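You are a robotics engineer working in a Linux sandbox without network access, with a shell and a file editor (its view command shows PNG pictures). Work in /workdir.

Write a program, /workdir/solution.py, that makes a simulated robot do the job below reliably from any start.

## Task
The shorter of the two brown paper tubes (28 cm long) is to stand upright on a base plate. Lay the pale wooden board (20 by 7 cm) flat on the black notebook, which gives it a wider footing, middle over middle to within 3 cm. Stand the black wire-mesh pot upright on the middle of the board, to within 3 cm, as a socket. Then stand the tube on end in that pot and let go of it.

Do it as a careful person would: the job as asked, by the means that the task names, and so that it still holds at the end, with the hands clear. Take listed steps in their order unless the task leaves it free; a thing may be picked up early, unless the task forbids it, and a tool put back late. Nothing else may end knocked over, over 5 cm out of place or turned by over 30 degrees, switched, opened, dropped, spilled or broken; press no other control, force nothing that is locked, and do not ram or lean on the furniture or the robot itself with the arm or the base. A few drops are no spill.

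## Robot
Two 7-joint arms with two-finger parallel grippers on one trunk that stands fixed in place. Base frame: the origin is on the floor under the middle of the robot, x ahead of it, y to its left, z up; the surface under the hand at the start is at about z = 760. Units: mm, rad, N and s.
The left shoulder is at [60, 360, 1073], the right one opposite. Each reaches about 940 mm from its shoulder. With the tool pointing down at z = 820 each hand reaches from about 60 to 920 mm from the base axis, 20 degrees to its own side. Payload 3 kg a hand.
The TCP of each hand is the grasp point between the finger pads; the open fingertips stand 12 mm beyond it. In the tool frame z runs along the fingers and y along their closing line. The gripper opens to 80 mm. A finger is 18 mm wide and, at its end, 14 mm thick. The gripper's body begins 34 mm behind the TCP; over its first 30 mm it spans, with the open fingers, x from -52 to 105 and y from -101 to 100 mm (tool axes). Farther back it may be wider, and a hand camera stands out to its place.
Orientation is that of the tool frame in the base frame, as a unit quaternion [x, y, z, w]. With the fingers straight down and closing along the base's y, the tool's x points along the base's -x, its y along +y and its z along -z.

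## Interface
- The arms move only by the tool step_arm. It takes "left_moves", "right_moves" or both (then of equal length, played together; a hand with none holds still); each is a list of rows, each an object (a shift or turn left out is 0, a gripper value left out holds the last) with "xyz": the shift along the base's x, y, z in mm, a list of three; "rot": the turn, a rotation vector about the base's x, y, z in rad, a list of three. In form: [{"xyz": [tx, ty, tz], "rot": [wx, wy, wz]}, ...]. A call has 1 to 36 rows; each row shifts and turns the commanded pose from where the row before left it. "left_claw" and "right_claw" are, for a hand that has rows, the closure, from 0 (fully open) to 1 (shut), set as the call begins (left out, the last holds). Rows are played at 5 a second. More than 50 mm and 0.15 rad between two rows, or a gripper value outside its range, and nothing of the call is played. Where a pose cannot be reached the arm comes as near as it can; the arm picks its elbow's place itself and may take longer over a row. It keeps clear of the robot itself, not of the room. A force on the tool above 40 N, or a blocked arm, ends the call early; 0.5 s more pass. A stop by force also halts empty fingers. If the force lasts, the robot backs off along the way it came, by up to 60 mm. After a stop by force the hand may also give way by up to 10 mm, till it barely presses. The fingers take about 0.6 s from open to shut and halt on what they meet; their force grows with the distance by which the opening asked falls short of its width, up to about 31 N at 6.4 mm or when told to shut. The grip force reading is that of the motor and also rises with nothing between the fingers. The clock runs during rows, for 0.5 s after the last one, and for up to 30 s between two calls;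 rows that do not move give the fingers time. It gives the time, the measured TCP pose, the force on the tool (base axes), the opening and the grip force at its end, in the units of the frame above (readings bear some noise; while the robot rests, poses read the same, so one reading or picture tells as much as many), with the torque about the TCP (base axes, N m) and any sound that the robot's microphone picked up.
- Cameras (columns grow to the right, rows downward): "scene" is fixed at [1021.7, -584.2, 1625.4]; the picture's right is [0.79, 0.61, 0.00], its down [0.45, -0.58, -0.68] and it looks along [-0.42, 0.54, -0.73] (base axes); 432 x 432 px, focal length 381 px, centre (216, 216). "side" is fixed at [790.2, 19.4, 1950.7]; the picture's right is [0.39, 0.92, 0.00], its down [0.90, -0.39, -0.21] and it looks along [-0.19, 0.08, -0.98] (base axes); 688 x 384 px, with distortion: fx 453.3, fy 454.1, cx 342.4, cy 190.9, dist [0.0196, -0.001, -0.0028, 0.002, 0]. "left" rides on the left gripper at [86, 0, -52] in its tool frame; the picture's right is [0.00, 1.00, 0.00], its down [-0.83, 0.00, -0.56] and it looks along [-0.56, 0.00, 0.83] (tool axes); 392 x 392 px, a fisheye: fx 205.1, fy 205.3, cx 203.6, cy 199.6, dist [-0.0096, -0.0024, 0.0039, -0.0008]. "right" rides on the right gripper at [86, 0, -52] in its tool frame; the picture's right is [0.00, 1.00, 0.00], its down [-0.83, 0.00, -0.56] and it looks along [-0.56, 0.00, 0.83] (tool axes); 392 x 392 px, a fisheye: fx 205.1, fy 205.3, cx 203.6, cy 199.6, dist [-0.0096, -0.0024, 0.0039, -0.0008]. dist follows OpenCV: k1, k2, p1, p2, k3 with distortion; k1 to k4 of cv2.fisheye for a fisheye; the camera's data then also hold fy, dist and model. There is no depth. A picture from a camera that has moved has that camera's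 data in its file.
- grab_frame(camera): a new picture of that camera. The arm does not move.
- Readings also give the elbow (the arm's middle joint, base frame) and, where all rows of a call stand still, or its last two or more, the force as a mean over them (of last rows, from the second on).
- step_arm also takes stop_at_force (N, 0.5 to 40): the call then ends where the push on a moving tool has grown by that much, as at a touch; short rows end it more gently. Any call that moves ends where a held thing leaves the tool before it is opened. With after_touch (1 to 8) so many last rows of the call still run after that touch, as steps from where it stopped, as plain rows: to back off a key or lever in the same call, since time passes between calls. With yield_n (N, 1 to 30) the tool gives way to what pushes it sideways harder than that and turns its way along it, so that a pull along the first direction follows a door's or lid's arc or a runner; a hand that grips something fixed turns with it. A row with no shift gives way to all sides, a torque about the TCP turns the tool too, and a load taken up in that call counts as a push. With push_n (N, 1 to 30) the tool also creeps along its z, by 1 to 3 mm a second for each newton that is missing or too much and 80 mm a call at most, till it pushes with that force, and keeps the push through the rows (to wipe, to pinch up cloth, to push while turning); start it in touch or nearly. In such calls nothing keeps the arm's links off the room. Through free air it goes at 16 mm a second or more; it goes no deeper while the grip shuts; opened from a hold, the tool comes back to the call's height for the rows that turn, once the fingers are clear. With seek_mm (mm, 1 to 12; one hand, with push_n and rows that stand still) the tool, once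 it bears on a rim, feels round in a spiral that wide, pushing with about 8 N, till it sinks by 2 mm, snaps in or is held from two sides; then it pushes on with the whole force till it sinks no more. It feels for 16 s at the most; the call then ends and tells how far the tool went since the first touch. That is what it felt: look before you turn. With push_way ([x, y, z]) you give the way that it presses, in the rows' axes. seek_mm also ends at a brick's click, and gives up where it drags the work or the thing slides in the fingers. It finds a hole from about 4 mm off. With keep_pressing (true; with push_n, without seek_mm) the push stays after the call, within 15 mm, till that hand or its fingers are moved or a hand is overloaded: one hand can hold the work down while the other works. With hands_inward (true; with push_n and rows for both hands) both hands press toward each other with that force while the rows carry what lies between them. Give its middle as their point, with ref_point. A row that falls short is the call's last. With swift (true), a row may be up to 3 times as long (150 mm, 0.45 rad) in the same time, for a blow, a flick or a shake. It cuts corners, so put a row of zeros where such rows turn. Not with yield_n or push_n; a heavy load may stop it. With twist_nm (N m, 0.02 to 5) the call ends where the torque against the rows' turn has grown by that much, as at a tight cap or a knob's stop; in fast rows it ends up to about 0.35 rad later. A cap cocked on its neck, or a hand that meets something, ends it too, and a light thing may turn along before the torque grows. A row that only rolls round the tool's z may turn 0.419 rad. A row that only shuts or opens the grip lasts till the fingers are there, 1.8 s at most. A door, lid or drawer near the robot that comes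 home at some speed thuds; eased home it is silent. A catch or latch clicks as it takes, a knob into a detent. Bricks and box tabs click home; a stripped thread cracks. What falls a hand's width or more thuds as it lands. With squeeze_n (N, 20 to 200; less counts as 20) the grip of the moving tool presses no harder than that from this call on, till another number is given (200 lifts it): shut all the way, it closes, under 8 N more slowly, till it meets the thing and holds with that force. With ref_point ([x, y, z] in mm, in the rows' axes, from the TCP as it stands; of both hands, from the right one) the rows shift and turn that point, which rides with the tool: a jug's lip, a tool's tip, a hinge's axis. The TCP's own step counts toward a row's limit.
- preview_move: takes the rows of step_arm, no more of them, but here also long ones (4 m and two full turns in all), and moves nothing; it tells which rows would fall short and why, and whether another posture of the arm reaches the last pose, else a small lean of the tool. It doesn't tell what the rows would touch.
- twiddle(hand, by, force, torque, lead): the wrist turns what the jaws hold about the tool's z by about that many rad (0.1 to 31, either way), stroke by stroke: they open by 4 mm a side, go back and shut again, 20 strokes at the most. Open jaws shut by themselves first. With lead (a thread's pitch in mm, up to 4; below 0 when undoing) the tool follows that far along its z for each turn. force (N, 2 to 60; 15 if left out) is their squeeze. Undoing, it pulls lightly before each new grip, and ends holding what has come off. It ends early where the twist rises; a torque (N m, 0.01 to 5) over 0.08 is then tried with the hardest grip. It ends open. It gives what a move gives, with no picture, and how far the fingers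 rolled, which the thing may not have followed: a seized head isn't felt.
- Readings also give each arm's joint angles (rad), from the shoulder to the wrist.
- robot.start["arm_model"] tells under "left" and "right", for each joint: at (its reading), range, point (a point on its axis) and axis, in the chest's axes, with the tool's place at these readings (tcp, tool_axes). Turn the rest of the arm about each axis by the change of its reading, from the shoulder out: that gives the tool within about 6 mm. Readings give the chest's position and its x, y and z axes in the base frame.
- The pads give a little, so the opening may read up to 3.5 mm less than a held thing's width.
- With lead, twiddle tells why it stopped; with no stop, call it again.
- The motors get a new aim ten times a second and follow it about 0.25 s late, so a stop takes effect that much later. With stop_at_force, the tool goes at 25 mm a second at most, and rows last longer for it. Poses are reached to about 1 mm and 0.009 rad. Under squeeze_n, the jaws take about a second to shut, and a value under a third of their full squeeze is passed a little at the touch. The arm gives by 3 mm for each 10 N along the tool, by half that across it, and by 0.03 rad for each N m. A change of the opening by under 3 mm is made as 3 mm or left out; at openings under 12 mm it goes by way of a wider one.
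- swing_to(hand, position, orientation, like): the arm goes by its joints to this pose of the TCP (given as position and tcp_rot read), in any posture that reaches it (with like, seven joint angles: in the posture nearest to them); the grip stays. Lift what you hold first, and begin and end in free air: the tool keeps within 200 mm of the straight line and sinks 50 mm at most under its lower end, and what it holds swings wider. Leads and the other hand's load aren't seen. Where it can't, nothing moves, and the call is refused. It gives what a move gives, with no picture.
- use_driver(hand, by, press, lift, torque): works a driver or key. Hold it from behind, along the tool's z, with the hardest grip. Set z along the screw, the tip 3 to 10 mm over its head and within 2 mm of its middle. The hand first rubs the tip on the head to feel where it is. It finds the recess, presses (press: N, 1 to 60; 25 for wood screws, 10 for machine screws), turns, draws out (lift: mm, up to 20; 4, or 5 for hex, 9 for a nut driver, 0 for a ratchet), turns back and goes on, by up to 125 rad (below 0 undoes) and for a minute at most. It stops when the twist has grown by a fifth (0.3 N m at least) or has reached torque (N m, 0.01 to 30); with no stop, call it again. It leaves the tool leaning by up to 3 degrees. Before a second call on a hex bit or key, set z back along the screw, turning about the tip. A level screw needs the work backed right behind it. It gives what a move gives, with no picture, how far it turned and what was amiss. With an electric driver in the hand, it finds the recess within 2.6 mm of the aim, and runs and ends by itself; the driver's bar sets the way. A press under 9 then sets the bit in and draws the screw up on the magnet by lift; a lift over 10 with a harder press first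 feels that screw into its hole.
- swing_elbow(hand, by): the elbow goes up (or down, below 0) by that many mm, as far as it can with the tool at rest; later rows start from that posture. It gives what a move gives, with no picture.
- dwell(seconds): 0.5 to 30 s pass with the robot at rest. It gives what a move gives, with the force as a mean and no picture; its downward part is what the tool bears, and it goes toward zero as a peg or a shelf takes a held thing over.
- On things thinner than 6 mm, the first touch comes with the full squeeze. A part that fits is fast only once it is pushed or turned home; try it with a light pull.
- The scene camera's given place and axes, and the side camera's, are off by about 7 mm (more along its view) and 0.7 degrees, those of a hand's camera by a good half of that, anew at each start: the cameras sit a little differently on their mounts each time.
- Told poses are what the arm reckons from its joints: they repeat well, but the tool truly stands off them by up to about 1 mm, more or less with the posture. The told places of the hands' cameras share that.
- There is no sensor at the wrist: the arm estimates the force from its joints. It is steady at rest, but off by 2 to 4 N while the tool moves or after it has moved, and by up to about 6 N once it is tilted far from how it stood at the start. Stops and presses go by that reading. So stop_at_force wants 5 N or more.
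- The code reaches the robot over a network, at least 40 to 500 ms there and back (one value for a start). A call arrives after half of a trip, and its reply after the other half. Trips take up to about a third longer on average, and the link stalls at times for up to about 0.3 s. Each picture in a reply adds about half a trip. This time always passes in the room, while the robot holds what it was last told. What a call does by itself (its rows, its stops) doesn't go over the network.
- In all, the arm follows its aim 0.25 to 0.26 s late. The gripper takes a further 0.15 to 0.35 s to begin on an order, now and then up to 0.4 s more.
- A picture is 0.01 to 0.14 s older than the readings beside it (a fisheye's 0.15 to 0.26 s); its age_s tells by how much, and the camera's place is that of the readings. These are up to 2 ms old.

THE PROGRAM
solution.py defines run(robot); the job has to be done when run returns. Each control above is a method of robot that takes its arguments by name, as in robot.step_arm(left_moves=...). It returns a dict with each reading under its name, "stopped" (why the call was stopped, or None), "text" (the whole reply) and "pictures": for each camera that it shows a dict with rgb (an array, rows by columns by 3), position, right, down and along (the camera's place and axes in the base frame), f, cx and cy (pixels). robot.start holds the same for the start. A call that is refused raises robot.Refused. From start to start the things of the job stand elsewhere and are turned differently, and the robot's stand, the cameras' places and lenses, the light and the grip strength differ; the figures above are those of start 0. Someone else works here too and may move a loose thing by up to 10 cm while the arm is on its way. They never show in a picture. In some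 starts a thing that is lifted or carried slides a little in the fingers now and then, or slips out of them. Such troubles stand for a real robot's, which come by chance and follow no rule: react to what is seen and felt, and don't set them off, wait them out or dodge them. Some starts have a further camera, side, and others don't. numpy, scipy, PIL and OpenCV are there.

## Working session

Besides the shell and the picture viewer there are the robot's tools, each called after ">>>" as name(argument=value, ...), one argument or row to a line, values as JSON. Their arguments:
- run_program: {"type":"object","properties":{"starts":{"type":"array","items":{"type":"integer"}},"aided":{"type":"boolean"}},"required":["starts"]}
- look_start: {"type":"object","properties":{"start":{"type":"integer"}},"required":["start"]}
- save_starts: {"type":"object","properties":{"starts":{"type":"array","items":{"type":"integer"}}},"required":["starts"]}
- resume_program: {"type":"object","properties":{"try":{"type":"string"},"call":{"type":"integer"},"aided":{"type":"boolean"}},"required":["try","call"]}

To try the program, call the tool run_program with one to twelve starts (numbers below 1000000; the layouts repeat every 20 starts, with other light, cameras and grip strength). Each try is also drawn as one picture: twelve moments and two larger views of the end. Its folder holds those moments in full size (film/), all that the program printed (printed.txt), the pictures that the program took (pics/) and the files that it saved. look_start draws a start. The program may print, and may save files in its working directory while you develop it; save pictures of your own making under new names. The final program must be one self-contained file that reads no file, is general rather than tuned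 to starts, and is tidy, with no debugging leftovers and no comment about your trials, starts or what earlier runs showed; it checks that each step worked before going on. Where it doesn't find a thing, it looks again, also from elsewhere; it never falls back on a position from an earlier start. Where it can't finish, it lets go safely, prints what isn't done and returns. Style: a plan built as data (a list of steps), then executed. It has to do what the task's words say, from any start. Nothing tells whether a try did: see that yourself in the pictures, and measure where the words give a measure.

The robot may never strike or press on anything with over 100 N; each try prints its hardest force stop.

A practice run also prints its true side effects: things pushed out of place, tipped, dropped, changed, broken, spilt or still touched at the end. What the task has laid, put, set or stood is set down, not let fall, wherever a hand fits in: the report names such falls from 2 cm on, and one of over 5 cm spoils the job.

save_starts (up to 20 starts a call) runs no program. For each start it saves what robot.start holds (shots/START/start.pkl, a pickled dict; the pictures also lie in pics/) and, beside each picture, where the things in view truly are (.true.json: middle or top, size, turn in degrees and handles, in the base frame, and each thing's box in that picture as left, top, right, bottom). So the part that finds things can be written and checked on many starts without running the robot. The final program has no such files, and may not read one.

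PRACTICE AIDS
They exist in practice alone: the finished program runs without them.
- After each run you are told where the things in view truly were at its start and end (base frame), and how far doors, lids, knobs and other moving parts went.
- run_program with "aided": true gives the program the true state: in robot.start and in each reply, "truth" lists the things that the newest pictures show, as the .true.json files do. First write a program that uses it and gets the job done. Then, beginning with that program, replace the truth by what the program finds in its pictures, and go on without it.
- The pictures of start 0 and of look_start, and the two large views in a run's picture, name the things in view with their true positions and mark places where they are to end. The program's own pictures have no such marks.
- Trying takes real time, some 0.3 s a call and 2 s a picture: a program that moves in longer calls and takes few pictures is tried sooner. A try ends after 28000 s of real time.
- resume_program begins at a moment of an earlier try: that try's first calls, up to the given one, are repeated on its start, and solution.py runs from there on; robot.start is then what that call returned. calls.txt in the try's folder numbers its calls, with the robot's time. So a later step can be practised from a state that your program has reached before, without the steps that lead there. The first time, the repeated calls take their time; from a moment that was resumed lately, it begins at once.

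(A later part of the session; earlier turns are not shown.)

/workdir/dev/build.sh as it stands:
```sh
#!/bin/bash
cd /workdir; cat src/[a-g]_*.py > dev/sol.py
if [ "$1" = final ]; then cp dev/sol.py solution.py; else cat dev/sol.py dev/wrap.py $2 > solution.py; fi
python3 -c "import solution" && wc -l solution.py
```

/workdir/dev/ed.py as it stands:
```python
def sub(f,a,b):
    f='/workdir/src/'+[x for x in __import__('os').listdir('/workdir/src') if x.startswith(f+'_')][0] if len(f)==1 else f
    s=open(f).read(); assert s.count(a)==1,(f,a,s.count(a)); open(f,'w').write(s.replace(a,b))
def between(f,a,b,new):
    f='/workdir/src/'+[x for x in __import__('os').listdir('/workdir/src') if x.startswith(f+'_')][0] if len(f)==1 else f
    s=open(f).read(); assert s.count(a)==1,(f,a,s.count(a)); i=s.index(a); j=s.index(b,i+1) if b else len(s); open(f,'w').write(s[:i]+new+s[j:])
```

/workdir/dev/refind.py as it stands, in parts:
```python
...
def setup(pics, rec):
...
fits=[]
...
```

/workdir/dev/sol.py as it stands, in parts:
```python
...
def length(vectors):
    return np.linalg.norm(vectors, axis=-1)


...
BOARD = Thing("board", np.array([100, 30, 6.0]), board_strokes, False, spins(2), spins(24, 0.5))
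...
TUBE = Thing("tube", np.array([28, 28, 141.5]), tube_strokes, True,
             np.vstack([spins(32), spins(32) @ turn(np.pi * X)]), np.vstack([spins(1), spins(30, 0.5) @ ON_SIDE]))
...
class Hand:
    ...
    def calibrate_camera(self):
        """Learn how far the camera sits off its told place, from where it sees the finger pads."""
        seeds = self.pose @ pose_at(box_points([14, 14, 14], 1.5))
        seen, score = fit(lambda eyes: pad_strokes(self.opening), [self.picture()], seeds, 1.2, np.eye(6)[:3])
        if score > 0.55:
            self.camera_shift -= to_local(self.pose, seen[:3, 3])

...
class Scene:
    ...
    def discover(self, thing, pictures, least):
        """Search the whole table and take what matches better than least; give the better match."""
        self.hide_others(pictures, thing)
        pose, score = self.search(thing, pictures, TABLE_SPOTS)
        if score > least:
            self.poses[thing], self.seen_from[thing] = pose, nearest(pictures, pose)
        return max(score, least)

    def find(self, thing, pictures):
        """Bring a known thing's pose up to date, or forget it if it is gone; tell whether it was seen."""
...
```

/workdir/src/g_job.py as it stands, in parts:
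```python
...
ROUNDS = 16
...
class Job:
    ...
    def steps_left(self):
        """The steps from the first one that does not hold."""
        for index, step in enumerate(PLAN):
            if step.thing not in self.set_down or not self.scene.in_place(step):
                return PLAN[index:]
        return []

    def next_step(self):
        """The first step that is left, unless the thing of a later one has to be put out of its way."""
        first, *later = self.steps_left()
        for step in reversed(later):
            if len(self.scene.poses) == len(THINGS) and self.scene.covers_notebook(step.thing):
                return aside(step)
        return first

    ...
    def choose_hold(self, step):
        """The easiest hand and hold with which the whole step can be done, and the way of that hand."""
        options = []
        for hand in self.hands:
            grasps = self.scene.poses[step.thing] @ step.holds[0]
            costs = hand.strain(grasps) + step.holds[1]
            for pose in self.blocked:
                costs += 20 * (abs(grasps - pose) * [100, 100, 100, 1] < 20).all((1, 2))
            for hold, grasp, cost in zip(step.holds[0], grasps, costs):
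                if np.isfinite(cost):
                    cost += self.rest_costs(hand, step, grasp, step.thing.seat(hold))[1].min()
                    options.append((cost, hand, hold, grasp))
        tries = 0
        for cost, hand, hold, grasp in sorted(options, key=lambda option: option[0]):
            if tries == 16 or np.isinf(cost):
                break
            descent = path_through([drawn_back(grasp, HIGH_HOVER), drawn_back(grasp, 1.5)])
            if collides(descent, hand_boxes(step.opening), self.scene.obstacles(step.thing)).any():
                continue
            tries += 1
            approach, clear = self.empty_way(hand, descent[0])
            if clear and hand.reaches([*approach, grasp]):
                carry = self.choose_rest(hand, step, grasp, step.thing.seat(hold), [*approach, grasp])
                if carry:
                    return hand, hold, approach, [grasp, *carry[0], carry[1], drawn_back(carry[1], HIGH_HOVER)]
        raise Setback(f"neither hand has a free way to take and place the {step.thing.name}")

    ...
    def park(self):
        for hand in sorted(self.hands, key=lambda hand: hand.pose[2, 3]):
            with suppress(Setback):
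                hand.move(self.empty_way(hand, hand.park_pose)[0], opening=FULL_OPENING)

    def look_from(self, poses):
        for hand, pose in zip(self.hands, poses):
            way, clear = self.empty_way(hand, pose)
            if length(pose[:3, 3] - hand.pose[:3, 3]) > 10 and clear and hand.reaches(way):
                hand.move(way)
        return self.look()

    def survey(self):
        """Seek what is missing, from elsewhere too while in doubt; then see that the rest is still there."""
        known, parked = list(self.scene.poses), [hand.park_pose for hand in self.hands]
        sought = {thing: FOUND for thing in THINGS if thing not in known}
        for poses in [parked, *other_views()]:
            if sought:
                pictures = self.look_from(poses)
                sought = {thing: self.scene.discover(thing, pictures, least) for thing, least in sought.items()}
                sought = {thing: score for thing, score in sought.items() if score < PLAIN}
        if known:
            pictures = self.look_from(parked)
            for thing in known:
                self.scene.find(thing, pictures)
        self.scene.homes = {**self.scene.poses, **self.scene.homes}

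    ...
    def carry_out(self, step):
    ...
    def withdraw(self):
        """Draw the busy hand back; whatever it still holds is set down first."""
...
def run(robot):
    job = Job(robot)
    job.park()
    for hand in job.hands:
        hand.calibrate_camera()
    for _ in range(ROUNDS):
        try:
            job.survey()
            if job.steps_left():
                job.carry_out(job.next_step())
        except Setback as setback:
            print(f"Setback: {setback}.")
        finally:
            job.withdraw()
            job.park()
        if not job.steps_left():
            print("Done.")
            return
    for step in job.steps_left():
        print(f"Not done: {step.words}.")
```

```bash
cd /workdir && cat > dev/retube.py <<'EOF'
"""re-run the first tube discovery of each logged run"""
import sys, glob, pickle
sys.path.insert(0,'/workdir/dev')
from refind import *
for d in sorted(glob.glob('/workdir/runs/*/log2.pkl'))[int(sys.argv[1])::2]:
    pics,finds=pickle.load(open(d,'rb'))
    recs=[r for r in finds if r[1]=='tube' and r[0] in('disc','find')][:1]
    for rec in recs:
        try: sc,hands,P,tr=setup(pics,rec)
        except Exception as e: print(d,e); continue
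        sc.poses.pop(TUBE,None); fits.clear()
        r=sc.discover(TUBE,P,0); p=sc.poses[TUBE]
        print(d.split('/')[-2],rec[2],'%.2f'%r,np.round(length(p[:3,3]-tr['centre'])) if tr else None,flush=True)
EOF
export OMP_NUM_THREADS=1 OPENBLAS_NUM_THREADS=1
(python3 dev/retube.py 0 > /tmp/a0.txt & python3 dev/retube.py 1 > /tmp/a1.txt; wait)
python3 - <<'EOF'
import sys; sys.path.insert(0,'dev')
from ed import *
sub('f','''        for hand in self.hands:
            boxes += [(hand.pose @ box''','''        if thing is TUBE and BOARD in self.poses:   # or the board's outline could pass for a tube that lies on it
            boxes.append((self.poses[BOARD], BOARD.half + [6, 8, 50]))
        for hand in self.hands:
            boxes += [(hand.pose @ box''')
sub('g','''        if known:
            pictures = self.look_from(parked)
            for thing in known:
                self.scene.find(thing, pictures)
''','''        pictures = self.look_from(parked)
        for thing in known:
            self.scene.find(thing, pictures)
''')
EOF
dev/build.sh dev
(python3 dev/retube.py 0 > /tmp/b0.txt & python3 dev/retube.py 1 > /tmp/b1.txt; wait)
paste <(sort /tmp/a0.txt /tmp/a1.txt) <(sort /tmp/b0.txt /tmp/b1.txt | awk '{print $(NF-1),$NF}')
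```

```text
1080 solution.py
009_start0 [2, 3] 0.79 3.0	0.79 3.0
010_start0 [2, 3] 0.79 3.0	0.79 3.0
010_start7 [2, 3] 0.71 3.0	0.71 3.0
010_start8 [2, 3] 0.76 1.0	0.76 1.0
011_start18 [2, 3] 0.67 5.0	0.67 5.0
011_start7 [2, 3] 0.71 3.0	0.71 3.0
011_start8 [2, 3] 0.76 2.0	0.76 2.0
011_start9 [2, 3] 0.65 2.0	0.65 2.0
012_start10 [2, 3] 0.71 3.0	0.71 3.0
012_start11 [2, 3] 0.66 6.0	0.66 6.0
012_start12 [2, 3] 0.70 3.0	0.70 3.0
012_start7 [2, 3] 0.71 3.0	0.71 3.0
018_start0 [2, 3] 0.79 3.0	0.79 3.0
018_start1 [2, 3] 0.72 2.0	0.72 2.0
018_start2 [2, 3] 0.74 1.0	0.74 1.0
018_start3 [2, 3] 0.68 6.0	0.68 6.0
018_start4 [2, 3] 0.71 3.0	0.71 3.0
018_start5 [2, 3] 0.73 5.0	0.73 5.0
019_start26 [2, 3] 0.74 3.0	0.74 3.0
019_start33 [2, 3] 0.74 3.0	0.74 3.0
019_start34 [2, 3] 0.69 2.0	0.69 2.0
019_start35 [2, 3] 0.65 3.0	0.65 3.0
019_start36 [2, 3] 0.73 3.0	0.73 3.0
019_start37 [2, 3] 0.70 4.0	0.70 4.0
019_start39 [2, 3] 0.75 4.0	0.75 4.0
019_start50 [2, 3] 0.75 6.0	0.75 6.0
020_start41 [2, 3] 0.68 1.0	0.68 1.0
020_start42 [2, 3] 0.69 5.0	0.69 5.0
020_start45 [2, 3] 0.68 5.0	0.68 5.0
020_start48 [2, 3] 0.67 2.0	0.67 2.0
021_start41 [2, 3] 0.70 2.0	0.70 2.0
021_start43 [2, 3] 0.72 2.0	0.72 2.0
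021_start44 [2, 3] 0.60 7.0	0.60 7.0
021_start46 [2, 3] 0.63 3.0	0.63 3.0
021_start49 [2, 3] 0.62 5.0	0.62 5.0
021_start52 [2, 3] 0.70 2.0	0.70 2.0
022_start49 [2, 3] 0.63 4.0	0.63 4.0
023_start60 [2, 3] 0.71 4.0	0.71 4.0
023_start67 [2, 3] 0.62 415.0	0.61 4.0
023_start68 [2, 3] 0.69 3.0	0.69 3.0
023_start71 [2, 3] 0.70 2.0	0.70 2.0
023_start73 [2, 3] 0.64 2.0	0.64 2.0
023_start74 [2, 3] 0.63 5.0	0.63 5.0
023_start75 [2, 3] 0.64 6.0	0.64 6.0
023_start76 [2, 3] 0.67 4.0	0.67 4.0
023_start77 [2, 3] 0.66 2.0	0.66 2.0
023_start78 [2, 3] 0.69 1.0	0.70 1.0
```

```bash
cd /workdir && python3 - <<'EOF'
import sys; sys.path.insert(0,'dev')
from ed import *
between('g','def run(robot):',None,'''def run(robot):
    job = Job(robot)
    job.park()
    for hand in job.hands:
        hand.calibrate_camera()
    for _ in range(ROUNDS):
        try:
            job.survey()
            if not job.steps_left():
                break
            job.carry_out(job.next_step())
        except Setback as setback:
            print(f"Setback: {setback}.")
            job.withdraw()
        job.park()
    print("\\n".join(f"Not done: {step.words}." for step in job.steps_left()) or "Done.")
''')
EOF
dev/build.sh dev; export OMP_NUM_THREADS=1 OPENBLAS_NUM_THREADS=1; (timeout 500 python3 dev/mock.py 0 30 | tail -5 & timeout 500 python3 dev/mock.py 30 60 | tail -5; wait)
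```

```text
1076 solution.py
0 of 30 with setbacks; mean rows 509.9 cpu 2.0
0 of 30 with setbacks; mean rows 507.93333333333334 cpu 2.0366666666666666
```

```bash
cd /workdir && python3 - <<'EOF'
import sys; sys.path.insert(0,'dev')
from ed import *
sub('g','''            job.withdraw()
        job.park()
    print(''','''        finally:
            job.withdraw()
            job.park()
    print(''')
EOF
dev/build.sh dev; tail -22 src/g_job.py
```

```text
1077 solution.py

def aside(step):
    return replace(step, words=f"put the {step.thing.name} aside", base=None, wipe=step.wipe / 5)


def run(robot):
    job = Job(robot)
    job.park()
    for hand in job.hands:
        hand.calibrate_camera()
    for _ in range(ROUNDS):
        try:
            job.survey()
            if not job.steps_left():
                break
            job.carry_out(job.next_step())
        except Setback as setback:
            print(f"Setback: {setback}.")
        finally:
            job.withdraw()
            job.park()
    print("\n".join(f"Not done: {step.words}." for step in job.steps_left()) or "Done.")
```

>>> run_program(
  starts=[80,82,83,84,85,86,87,89,92,99],
  aided=true,
)

```text
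start 80: the program ran to its end; ended at 216 s after 103 calls; force stops 0; side effects: none; picture: runs/024_start80/film.png
truly, at the start (base frame, mm): scrap board middle [705.0, -344.0, 766.0], turned 90.0 degrees; notebook middle [678.0, -135.0, 766.0], turned -90.0 degrees; pen pot middle [728.0, 498.0, 809.0], turned 172.0 degrees; short kraft paper roll middle [693.0, 234.0, 788.0], turned 172.0 degrees
truly, at the end (base frame, mm): scrap board middle [678.0, -136.0, 779.0], turned 0.0 degrees; notebook middle [678.0, -135.0, 766.0], turned -90.0 degrees; pen pot middle [680.0, -136.0, 834.0], turned 168.0 degrees; short kraft paper roll middle [679.0, -134.0, 930.0], turned -143.0 degrees; glue stick cap middle [935.0, -350.0, 842.0], turned -70.0 degrees; bone folder middle [855.0, -315.0, 763.0], turned 96.0 degrees; glue nozzle cap middle [975.0, -230.0, 896.0], turned -110.0 degrees; glue stick middle [935.0, -350.0, 804.0], turned -70.0 degrees; spare slat middle [855.0, 470.0, 762.0], turned 91.0 degrees; spring clamp arm middle [917.0, -470.0, 773.0], turned to -0.0 degrees (shut 0.0, open 36.0); white glue bottle middle [975.0, -230.0, 823.0], turned -110.0 degrees; spring clamp middle [914.0, -501.0, 773.0], turned 2.0 degrees; stapler arm middle [885.0, -79.0, 801.0], turned to -0.0 degrees (shut 0.0, open 9.0)
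truly, parts that move: spring clamp arm turns from 0 (shut) to 36 (open) degrees: -0 at the start, -0 to -0 on the way, -0 at the end; stapler arm turns from 0 (shut) to 9 (open) degrees: -0 at the start, -0 to -0 on the way, -0 at the end; binder clip handle turns from 0 (shut) to 42 (open) degrees: -0 at the start, -0 to -0 on the way, -0 at the end; spring clamp arm turns from 0 (shut) to 36 (open) degrees: -0 at the start, -0 to -0 on the way, -0 at the end; spring clamp arm turns from 0 (shut) to 36 (open) degrees: -0 at the start, -0 to -0 on the way, -0 at the end; binder clip handle turns from 0 (shut) to 42 (open) degrees: -0 at the start, -0 to -0 on the way, -0 at the end; binder clip handle turns from 0 (shut) to 42 (open) degrees: -0 at the start, -0 to -0 on the way, -0 at the end
Done.

start 82: the program ran to its end; ended at 203 s after 115 calls; force stops 0; side effects: none; picture: runs/024_start82/film.png
truly, at the start (base frame, mm): scrap board middle [644.0, -365.0, 766.0], turned 90.0 degrees; notebook middle [680.0, -35.0, 766.0], turned -66.0 degrees; pen pot middle [604.0, 408.0, 809.0], turned -71.0 degrees; short kraft paper roll middle [790.0, 190.0, 788.0], turned -180.0 degrees
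truly, at the end (base frame, mm): scrap board middle [683.0, -37.0, 779.0], turned 25.0 degrees; notebook middle [680.0, -35.0, 766.0], turned -66.0 degrees; pen pot middle [683.0, -39.0, 834.0], turned -70.0 degrees; short kraft paper roll middle [682.0, -36.0, 930.0], turned -144.0 degrees; glue stick cap middle [935.0, -350.0, 842.0], turned -70.0 degrees; bone folder middle [855.0, -315.0, 763.0], turned 96.0 degrees; glue nozzle cap middle [975.0, -230.0, 896.0], turned -110.0 degrees; glue stick middle [935.0, -350.0, 804.0], turned -70.0 degrees; spare slat middle [855.0, 470.0, 762.0], turned 91.0 degrees; spring clamp arm middle [917.0, -470.0, 773.0], turned to -0.0 degrees (shut 0.0, open 36.0); white glue bottle middle [975.0, -230.0, 823.0], turned -110.0 degrees; spring clamp middle [914.0, -501.0, 773.0], turned 2.0 degrees; stapler arm middle [885.0, -78.0, 801.0], turned to -0.0 degrees (shut 0.0, open 9.0)
truly, parts that move: spring clamp arm turns from 0 (shut) to 36 (open) degrees: -0 at the start, -0 to -0 on the way, -0 at the end; stapler arm turns from 0 (shut) to 9 (open) degrees: -0 at the start, -0 to -0 on the way, -0 at the end; spring clamp arm turns from 0 (shut) to 36 (open) degrees: -0 at the start, -0 to -0 on the way, -0 at the end; spring clamp arm turns from 0 (shut) to 36 (open) degrees: -0 at the start, -0 to -0 on the way, -0 at the end; binder clip handle turns from 0 (shut) to 42 (open) degrees: -0 at the start, -0 to -0 on the way, -0 at the end; binder clip handle turns from 0 (shut) to 42 (open) degrees: -0 at the start, -0 to -0 on the way, -0 at the end; binder clip handle turns from 0 (shut) to 42 (open) degrees: -0 at the start, -0 to -0 on the way, -0 at the end; left glasses arm turns from 0 (shut) to 72 (open) degrees: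 0 at the start, 0 to 0 on the way, 0 at the end
Done.

start 83: the program ran to its end; ended at 616 s after 312 calls; force stops 0; side effects: none; picture: runs/024_start83/film.png
truly, at the start (base frame, mm): scrap board middle [841.0, -358.0, 766.0], turned 90.0 degrees; notebook middle [782.0, -9.0, 766.0], turned 170.0 degrees; pen pot middle [711.0, 455.0, 809.0], turned 100.0 degrees; short kraft paper roll middle [840.0, 190.0, 788.0], turned -180.0 degrees
truly, at the end (base frame, mm): scrap board middle [782.0, -11.0, 779.0], turned 80.0 degrees; notebook middle [782.0, -9.0, 766.0], turned 170.0 degrees; pen pot middle [387.0, 526.0, 49.0], turned 72.0 degrees; short kraft paper roll middle [840.0, 190.0, 788.0], turned -180.0 degrees; bone folder middle [905.0, -315.0, 763.0], turned 96.0 degrees; glue stick cap middle [985.0, -350.0, 842.0], turned -70.0 degrees; spare slat middle [905.0, 470.0, 762.0], turned 91.0 degrees; glue nozzle cap middle [1025.0, -230.0, 896.0], turned -110.0 degrees; glue stick middle [985.0, -350.0, 804.0], turned -70.0 degrees
truly, parts that move: spring clamp arm turns from 0 (shut) to 36 (open) degrees: -0 at the start, -0 to -0 on the way, -0 at the end; spring clamp arm turns from 0 (shut) to 36 (open) degrees: -0 at the start, -0 to -0 on the way, -0 at the end; stapler arm turns from 0 (shut) to 9 (open) degrees: -0 at the start, -0 to -0 on the way, -0 at the end; binder clip handle turns from 0 (shut) to 42 (open) degrees: -0 at the start, -0 to -0 on the way, -0 at the end; binder clip handle turns from 0 (shut) to 42 (open) degrees: -0 at the start, -0 to -0 on the way, -0 at the end; spring clamp arm turns from 0 (shut) to 36 (open) degrees: -0 at the start, -0 to -0 on the way, -0 at the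 end
Setback: the pot slipped out of the fingers.
Setback: the pot is not to be seen.
Setback: the pot is not to be seen.
Setback: the pot is not to be seen.
Setback: the pot is not to be seen.
Setback: the pot is not to be seen.
Setback: the pot is not to be seen.
Setback: the pot is not to be seen.
Not done: stand the pot upright on the middle of the board.
Not done: stand the tube on end in the pot.

start 84: the program ran to its end; ended at 320 s after 155 calls; force stops 0; side effects: none; picture: runs/024_start84/film.png
truly, at the start (base frame, mm): scrap board middle [841.0, -410.0, 766.0], turned 90.0 degrees; notebook middle [716.0, -106.0, 766.0], turned 140.0 degrees; pen pot middle [772.0, 280.0, 809.0], turned -119.0 degrees; short kraft paper roll middle [840.0, 140.0, 788.0], turned -180.0 degrees
truly, at the end (base frame, mm): scrap board middle [714.0, -108.0, 779.0], turned 50.0 degrees; notebook middle [716.0, -106.0, 766.0], turned 140.0 degrees; pen pot middle [717.0, -106.0, 834.0], turned 149.0 degrees; short kraft paper roll middle [718.0, -104.0, 930.0], turned -132.0 degrees; bone folder middle [905.0, -365.0, 763.0], turned 96.0 degrees; glue stick cap middle [985.0, -400.0, 842.0], turned -70.0 degrees; spare slat middle [905.0, 420.0, 762.0], turned 91.0 degrees; glue nozzle cap middle [1025.0, -280.0, 896.0], turned -110.0 degrees; glue stick middle [985.0, -400.0, 804.0], turned -70.0 degrees
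truly, parts that move: spring clamp arm turns from 0 (shut) to 36 (open) degrees: -0 at the start, -0 to -0 on the way, -0 at the end; spring clamp arm turns from 0 (shut) to 36 (open) degrees: -0 at the start, -0 to -0 on the way, -0 at the end; stapler arm turns from 0 (shut) to 9 (open) degrees: -0 at the start, -0 to -0 on the way, -0 at the end; binder clip handle turns from 0 (shut) to 42 (open) degrees: -0 at the start, -0 to -0 on the way, -0 at the end; binder clip handle turns from 0 (shut) to 42 (open) degrees: -0 at the start, -0 to -0 on the way, -0 at the end; binder clip handle turns from 0 (shut) to 42 (open) degrees: -0 at the start, -0 to -0 on the way, -0 at the end; left glasses arm turns from 0 (shut) to 72 (open) degrees: 0 at the start, 0 to 0 on the way, 0 at the end
Setback: the pot slipped out of the fingers.
Done.

start 85: the program ran to its end; ended at 203 s after 97 calls; force stops 0; side effects: none; picture: runs/024_start85/film.png
truly, at the start (base frame, mm): scrap board middle [701.0, -333.0, 766.0], turned 90.0 degrees; notebook middle [713.0, -5.0, 766.0], turned -176.0 degrees; pen pot middle [677.0, 364.0, 809.0], turned 85.0 degrees; short kraft paper roll middle [846.0, 339.0, 788.0], turned -88.0 degrees
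truly, at the end (base frame, mm): scrap board middle [710.0, -7.0, 779.0], turned 93.0 degrees; notebook middle [713.0, -5.0, 766.0], turned -176.0 degrees; pen pot middle [709.0, -7.0, 834.0], turned 92.0 degrees; short kraft paper roll middle [710.0, -9.0, 930.0], turned -163.0 degrees; bone folder middle [905.0, -315.0, 763.0], turned 96.0 degrees; glue stick cap middle [985.0, -350.0, 842.0], turned -70.0 degrees; spare slat middle [905.0, 470.0, 762.0], turned 91.0 degrees; glue nozzle cap middle [1025.0, -230.0, 896.0], turned -110.0 degrees; glue stick middle [985.0, -350.0, 804.0], turned -70.0 degrees
truly, parts that move: spring clamp arm turns from 0 (shut) to 36 (open) degrees: -0 at the start, -0 to -0 on the way, -0 at the end; stapler arm turns from 0 (shut) to 9 (open) degrees: -0 at the start, -0 to -0 on the way, -0 at the end; spring clamp arm turns from 0 (shut) to 36 (open) degrees: -0 at the start, -0 to -0 on the way, -0 at the end; binder clip handle turns from 0 (shut) to 42 (open) degrees: -0 at the start, -0 to -0 on the way, -0 at the end; binder clip handle turns from 0 (shut) to 42 (open) degrees: -0 at the start, -0 to -0 on the way, -0 at the end; binder clip handle turns from 0 (shut) to 42 (open) degrees: -0 at the start, -0 to -0 on the way, -0 at the end
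Done.

start 86: the program ran to its end; ended at 185 s after 99 calls; force stops 0; side effects: none; picture: runs/024_start86/film.png
truly, at the start (base frame, mm): scrap board middle [670.0, -321.0, 766.0], turned 90.0 degrees; notebook middle [695.0, -68.0, 766.0], turned -153.0 degrees; pen pot middle [721.0, 297.0, 809.0], turned -62.0 degrees; short kraft paper roll middle [790.0, 190.0, 788.0], turned -180.0 degrees; glue nozzle cap middle [975.0, -230.0, 896.0], turned -110.0 degrees; glue stick cap middle [935.0, -350.0, 842.0], turned -70.0 degrees; bone folder middle [855.0, -315.0, 763.0], turned 96.0 degrees; stapler arm middle [885.0, -78.0, 801.0], turned to -0.0 degrees (shut 0.0, open 9.0); glue stick middle [935.0, -350.0, 804.0], turned -70.0 degrees; white glue bottle middle [975.0, -230.0, 823.0], turned -110.0 degrees
truly, at the end (base frame, mm): scrap board middle [694.0, -69.0, 779.0], turned 118.0 degrees; notebook middle [695.0, -68.0, 766.0], turned -153.0 degrees; pen pot middle [695.0, -67.0, 834.0], turned -55.0 degrees; short kraft paper roll middle [693.0, -66.0, 930.0], turned -142.0 degrees; glue stick cap middle [935.0, -350.0, 842.0], turned -70.0 degrees; bone folder middle [855.0, -315.0, 763.0], turned 96.0 degrees; glue nozzle cap middle [975.0, -230.0, 896.0], turned -110.0 degrees; glue stick middle [935.0, -350.0, 804.0], turned -70.0 degrees; spare slat middle [855.0, 470.0, 762.0], turned 91.0 degrees; spring clamp arm middle [917.0, -470.0, 773.0], turned to -0.0 degrees (shut 0.0, open 36.0); white glue bottle middle [975.0, -230.0, 823.0], turned -110.0 degrees; spring clamp middle [914.0, -501.0, 773.0], turned 2.0 degrees; stapler arm middle [885.0, -78.0, 801.0], turned to -0.0 degrees (shut 0.0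, open 9.0)
truly, parts that move: stapler arm turns from 0 (shut) to 9 (open) degrees: -0 at the start, -0 to -0 on the way, -0 at the end; spring clamp arm turns from 0 (shut) to 36 (open) degrees: -0 at the start, -0 to -0 on the way, -0 at the end; spring clamp arm turns from 0 (shut) to 36 (open) degrees: -0 at the start, -0 to -0 on the way, -0 at the end; spring clamp arm turns from 0 (shut) to 36 (open) degrees: -0 at the start, -0 to -0 on the way, -0 at the end; binder clip handle turns from 0 (shut) to 42 (open) degrees: -0 at the start, -0 to -0 on the way, -0 at the end; binder clip handle turns from 0 (shut) to 42 (open) degrees: -0 at the start, -0 to -0 on the way, -0 at the end; binder clip handle turns from 0 (shut) to 42 (open) degrees: -0 at the start, -0 to -0 on the way, -0 at the end; left glasses arm turns from 0 (shut) to 72 (open) degrees: 0 at the start, 0 to 0 on the way, 0 at the end
Done.

start 87: the program ran to its end; ended at 293 s after 179 calls; force stops 0; side effects: none; picture: runs/024_start87/film.png
truly, at the start (base frame, mm): scrap board middle [595.0, -234.0, 766.0], turned 90.0 degrees; notebook middle [636.0, 65.0, 766.0], turned 89.0 degrees; pen pot middle [680.0, 507.0, 809.0], turned -57.0 degrees; short kraft paper roll middle [740.0, 190.0, 788.0], turned -180.0 degrees; stapler arm middle [835.0, -79.0, 801.0], turned to -0.0 degrees (shut 0.0, open 9.0); glue nozzle cap middle [925.0, -230.0, 896.0], turned -110.0 degrees
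truly, at the end (base frame, mm): scrap board middle [633.0, 63.0, 779.0], turned -2.0 degrees; notebook middle [636.0, 65.0, 766.0], turned 89.0 degrees; pen pot middle [631.0, 64.0, 834.0], turned -56.0 degrees; short kraft paper roll middle [629.0, 63.0, 930.0], turned -145.0 degrees; glue stick cap middle [885.0, -350.0, 842.0], turned -70.0 degrees; glue nozzle cap middle [925.0, -230.0, 896.0], turned -110.0 degrees; bone folder middle [805.0, -315.0, 763.0], turned 96.0 degrees; glue stick middle [885.0, -350.0, 804.0], turned -70.0 degrees; spare slat middle [805.0, 470.0, 762.0], turned 91.0 degrees; spring clamp arm middle [867.0, -470.0, 773.0], turned to -0.0 degrees (shut 0.0, open 36.0); white glue bottle middle [925.0, -230.0, 823.0], turned -110.0 degrees; spring clamp middle [864.0, -501.0, 773.0], turned 2.0 degrees; stapler arm middle [835.0, -79.0, 801.0], turned to -0.0 degrees (shut 0.0, open 9.0); bamboo skewer middle [924.0, 459.0, 761.0], turned 90.0 degrees; spring clamp arm middle [841.0, -589.0, 773.0], turned to -0.0 degrees (shut 0.0, open 36.0); bamboo skewer middle [939.0, 441.0, 761.0], turned 89.0 degrees
truly, parts that move: stapler arm turns from 0 (shut) to 9 (open) degrees: -0 at the start, -0 to -0 on the way, -0 at the end; spring clamp arm turns from 0 (shut) to 36 (open) degrees: -0 at the start, -0 to -0 on the way, -0 at the end; spring clamp arm turns from 0 (shut) to 36 (open) degrees: -0 at the start, -0 to -0 on the way, -0 at the end; spring clamp arm turns from 0 (shut) to 36 (open) degrees: -0 at the start, -0 to -0 on the way, -0 at the end; binder clip handle turns from 0 (shut) to 42 (open) degrees: -0 at the start, -0 to -0 on the way, -0 at the end; binder clip handle turns from 0 (shut) to 42 (open) degrees: -0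 at the start, -0 to -0 on the way, -0 at the end; binder clip handle turns from 0 (shut) to 42 (open) degrees: -0 at the start, -0 to -0 on the way, -0 at the end; left glasses arm turns from 0 (shut) to 72 (open) degrees: 0 at the start, 0 to 0 on the way, 0 at the end
Setback: the board is not where it was seen before.
Setback: the board does not stay lined up.
Done.

start 89: the program ran to its end; ended at 197 s after 116 calls; force stops 0; side effects: none; picture: runs/024_start89/film.png
truly, at the start (base frame, mm): scrap board middle [662.0, -243.0, 766.0], turned 90.0 degrees; notebook middle [723.0, 28.0, 766.0], turned -119.0 degrees; pen pot middle [680.0, 361.0, 809.0], turned -13.0 degrees; short kraft paper roll middle [864.0, 254.0, 788.0], turned -6.0 degrees
truly, at the end (base frame, mm): scrap board middle [725.0, 27.0, 779.0], turned -29.0 degrees; notebook middle [723.0, 28.0, 766.0], turned -119.0 degrees; pen pot middle [723.0, 28.0, 834.0], turned -12.0 degrees; short kraft paper roll middle [724.0, 28.0, 931.0], turned 160.0 degrees; bone folder middle [905.0, -315.0, 763.0], turned 96.0 degrees; glue stick cap middle [985.0, -350.0, 842.0], turned -70.0 degrees; spare slat middle [905.0, 470.0, 762.0], turned 91.0 degrees; glue nozzle cap middle [1025.0, -230.0, 896.0], turned -110.0 degrees; glue stick middle [985.0, -350.0, 804.0], turned -70.0 degrees
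truly, parts that move: stapler arm turns from 0 (shut) to 9 (open) degrees: -0 at the start, -0 to -0 on the way, -0 at the end; spring clamp arm turns from 0 (shut) to 36 (open) degrees: -0 at the start, -0 to -0 on the way, -0 at the end; spring clamp arm turns from 0 (shut) to 36 (open) degrees: -0 at the start, -0 to -0 on the way, -0 at the end; binder clip handle turns from 0 (shut) to 42 (open) degrees: -0 at the start, -0 to -0 on the way, -0 at the end; binder clip handle turns from 0 (shut) to 42 (open) degrees: -0 at the start, -0 to -0 on the way, -0 at the end; binder clip handle turns from 0 (shut) to 42 (open) degrees: -0 at the start, -0 to -0 on the way, -0 at the end
Setback: the tube is not where it was seen before.
Done.

start 92: the program ran to its end; ended at 235 s after 123 calls; force stops 0; side effects: none; picture: runs/024_start92/film.png
truly, at the start (base frame, mm): scrap board middle [692.0, -329.0, 766.0], turned 90.0 degrees; notebook middle [618.0, 16.0, 766.0], turned 161.0 degrees; pen pot middle [700.0, 436.0, 809.0], turned -125.0 degrees; short kraft paper roll middle [740.0, 190.0, 788.0], turned -180.0 degrees
truly, at the end (base frame, mm): scrap board middle [615.0, 15.0, 779.0], turned 71.0 degrees; notebook middle [618.0, 16.0, 766.0], turned 161.0 degrees; pen pot middle [614.0, 15.0, 834.0], turned -127.0 degrees; short kraft paper roll middle [613.0, 14.0, 930.0], turned -158.0 degrees; glue stick cap middle [885.0, -350.0, 842.0], turned -70.0 degrees; glue nozzle cap middle [925.0, -230.0, 896.0], turned -110.0 degrees; bone folder middle [805.0, -315.0, 763.0], turned 96.0 degrees; glue stick middle [885.0, -350.0, 804.0], turned -70.0 degrees; spare slat middle [805.0, 470.0, 762.0], turned 91.0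 degrees; spring clamp arm middle [867.0, -470.0, 773.0], turned to -0.0 degrees (shut 0.0, open 36.0); white glue bottle middle [925.0, -230.0, 823.0], turned -110.0 degrees; spring clamp middle [864.0, -501.0, 773.0], turned 2.0 degrees; stapler arm middle [835.0, -78.0, 801.0], turned to -0.0 degrees (shut 0.0, open 9.0); bamboo skewer middle [924.0, 460.0, 761.0], turned 90.0 degrees; spring clamp arm middle [841.0, -589.0, 773.0], turned to -0.0 degrees (shut 0.0, open 36.0); bamboo skewer middle [939.0, 441.0, 761.0], turned 89.0 degrees
truly, parts that move: spring clamp arm turns from 0 (shut) to 36 (open) degrees: -0 at the start, -0 to -0 on the way, -0 at the end; stapler arm turns from 0 (shut) to 9 (open) degrees: -0 at the start, -0 to -0 on the way, -0 at the end; spring clamp arm turns from 0 (shut) to 36 (open) degrees: -0 at the start, -0 to -0 on the way, -0 at the end; binder clip handle turns from 0 (shut) to 42 (open) degrees: -0 at the start, -0 to -0 on the way, -0 at the end; spring clamp arm turns from 0 (shut) to 36 (open) degrees: -0 at the start, -0 to -0 on the way, -0 at the end; binder clip handle turns from 0 (shut) to 42 (open) degrees: -0 at the start, -0 to -0 on the way, -0 at the end; binder clip handle turns from 0 (shut) to 42 (open) degrees: -0 at the start, -0 to -0 on the way, -0 at the end; left glasses arm turns from 0 (shut) to 72 (open) degrees: 0 at the start, 0 to 0 on the way, 0 at the end
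Setback: the board slipped out of the fingers.
Done.

start 99: the program ran to its end; ended at 201 s after 101 calls; force stops 0; side effects: none; picture: runs/024_start99/film.png
truly, at the start (base frame, mm): scrap board middle [703.0, -348.0, 766.0], turned 90.0 degrees; notebook middle [639.0, 13.0, 766.0], turned -116.0 degrees; pen pot middle [676.0, 423.0, 809.0], turned 96.0 degrees; short kraft paper roll middle [740.0, 240.0, 788.0], turned -180.0 degrees; bone folder middle [805.0, -265.0, 763.0], turned 96.0 degrees
truly, at the end (base frame, mm): scrap board middle [638.0, 13.0, 779.0], turned 155.0 degrees; notebook middle [639.0, 13.0, 766.0], turned -116.0 degrees; pen pot middle [639.0, 15.0, 834.0], turned 86.0 degrees; short kraft paper roll middle [638.0, 15.0, 930.0], turned -145.0 degrees; glue stick cap middle [885.0, -300.0, 842.0], turned -70.0 degrees; bone folder middle [805.0, -265.0, 763.0], turned 96.0 degrees; glue stick middle [885.0, -300.0, 804.0], turned -70.0 degrees; glue nozzle cap middle [925.0, -180.0, 896.0], turned -110.0 degrees; spring clamp arm middle [867.0, -420.0, 773.0], turned to -0.0 degrees (shut 0.0, open 36.0); spring clamp middle [864.0, -451.0, 773.0], turned 2.0 degrees; spare slat middle [805.0, 520.0, 762.0], turned 91.0 degrees; spring clamp arm middle [841.0, -539.0, 773.0], turned to -0.0 degrees (shut 0.0, open 36.0); white glue bottle middle [925.0, -180.0, 823.0], turned -110.0 degrees; spring clamp middle [839.0, -570.0, 773.0], turned 4.0 degrees
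truly, parts that move: spring clamp arm turns from 0 (shut) to 36 (open) degrees: -0 at the start, -0 to -0 on the way, -0 at the end; spring clamp arm turns from 0 (shut) to 36 (open) degrees: -0 at the start, -0 to -0 on the way, -0 at the end; stapler arm turns from 0 (shut) to 9 (open) degrees: -0 at the start, -0 to -0 on the way, -0 at the end; binder clip handle turns from 0 (shut) to 42 (open) degrees: -0 at the start, -0 to -0 on the way, -0 at the end; binder clip handle turns from 0 (shut) to 42 (open) degrees: -0 at the start, -0 to -0 on the way, -0 at the end; left glasses arm turns from 0 (shut) to 72 (open) degrees: 0 at the start, 0 to 0 on the way, 0 at the end; binder clip handle turns from 0 (shut) to 42 (open) degrees: -0 at the start, -0 to -0 on the way, -0 at the end
Done.
```

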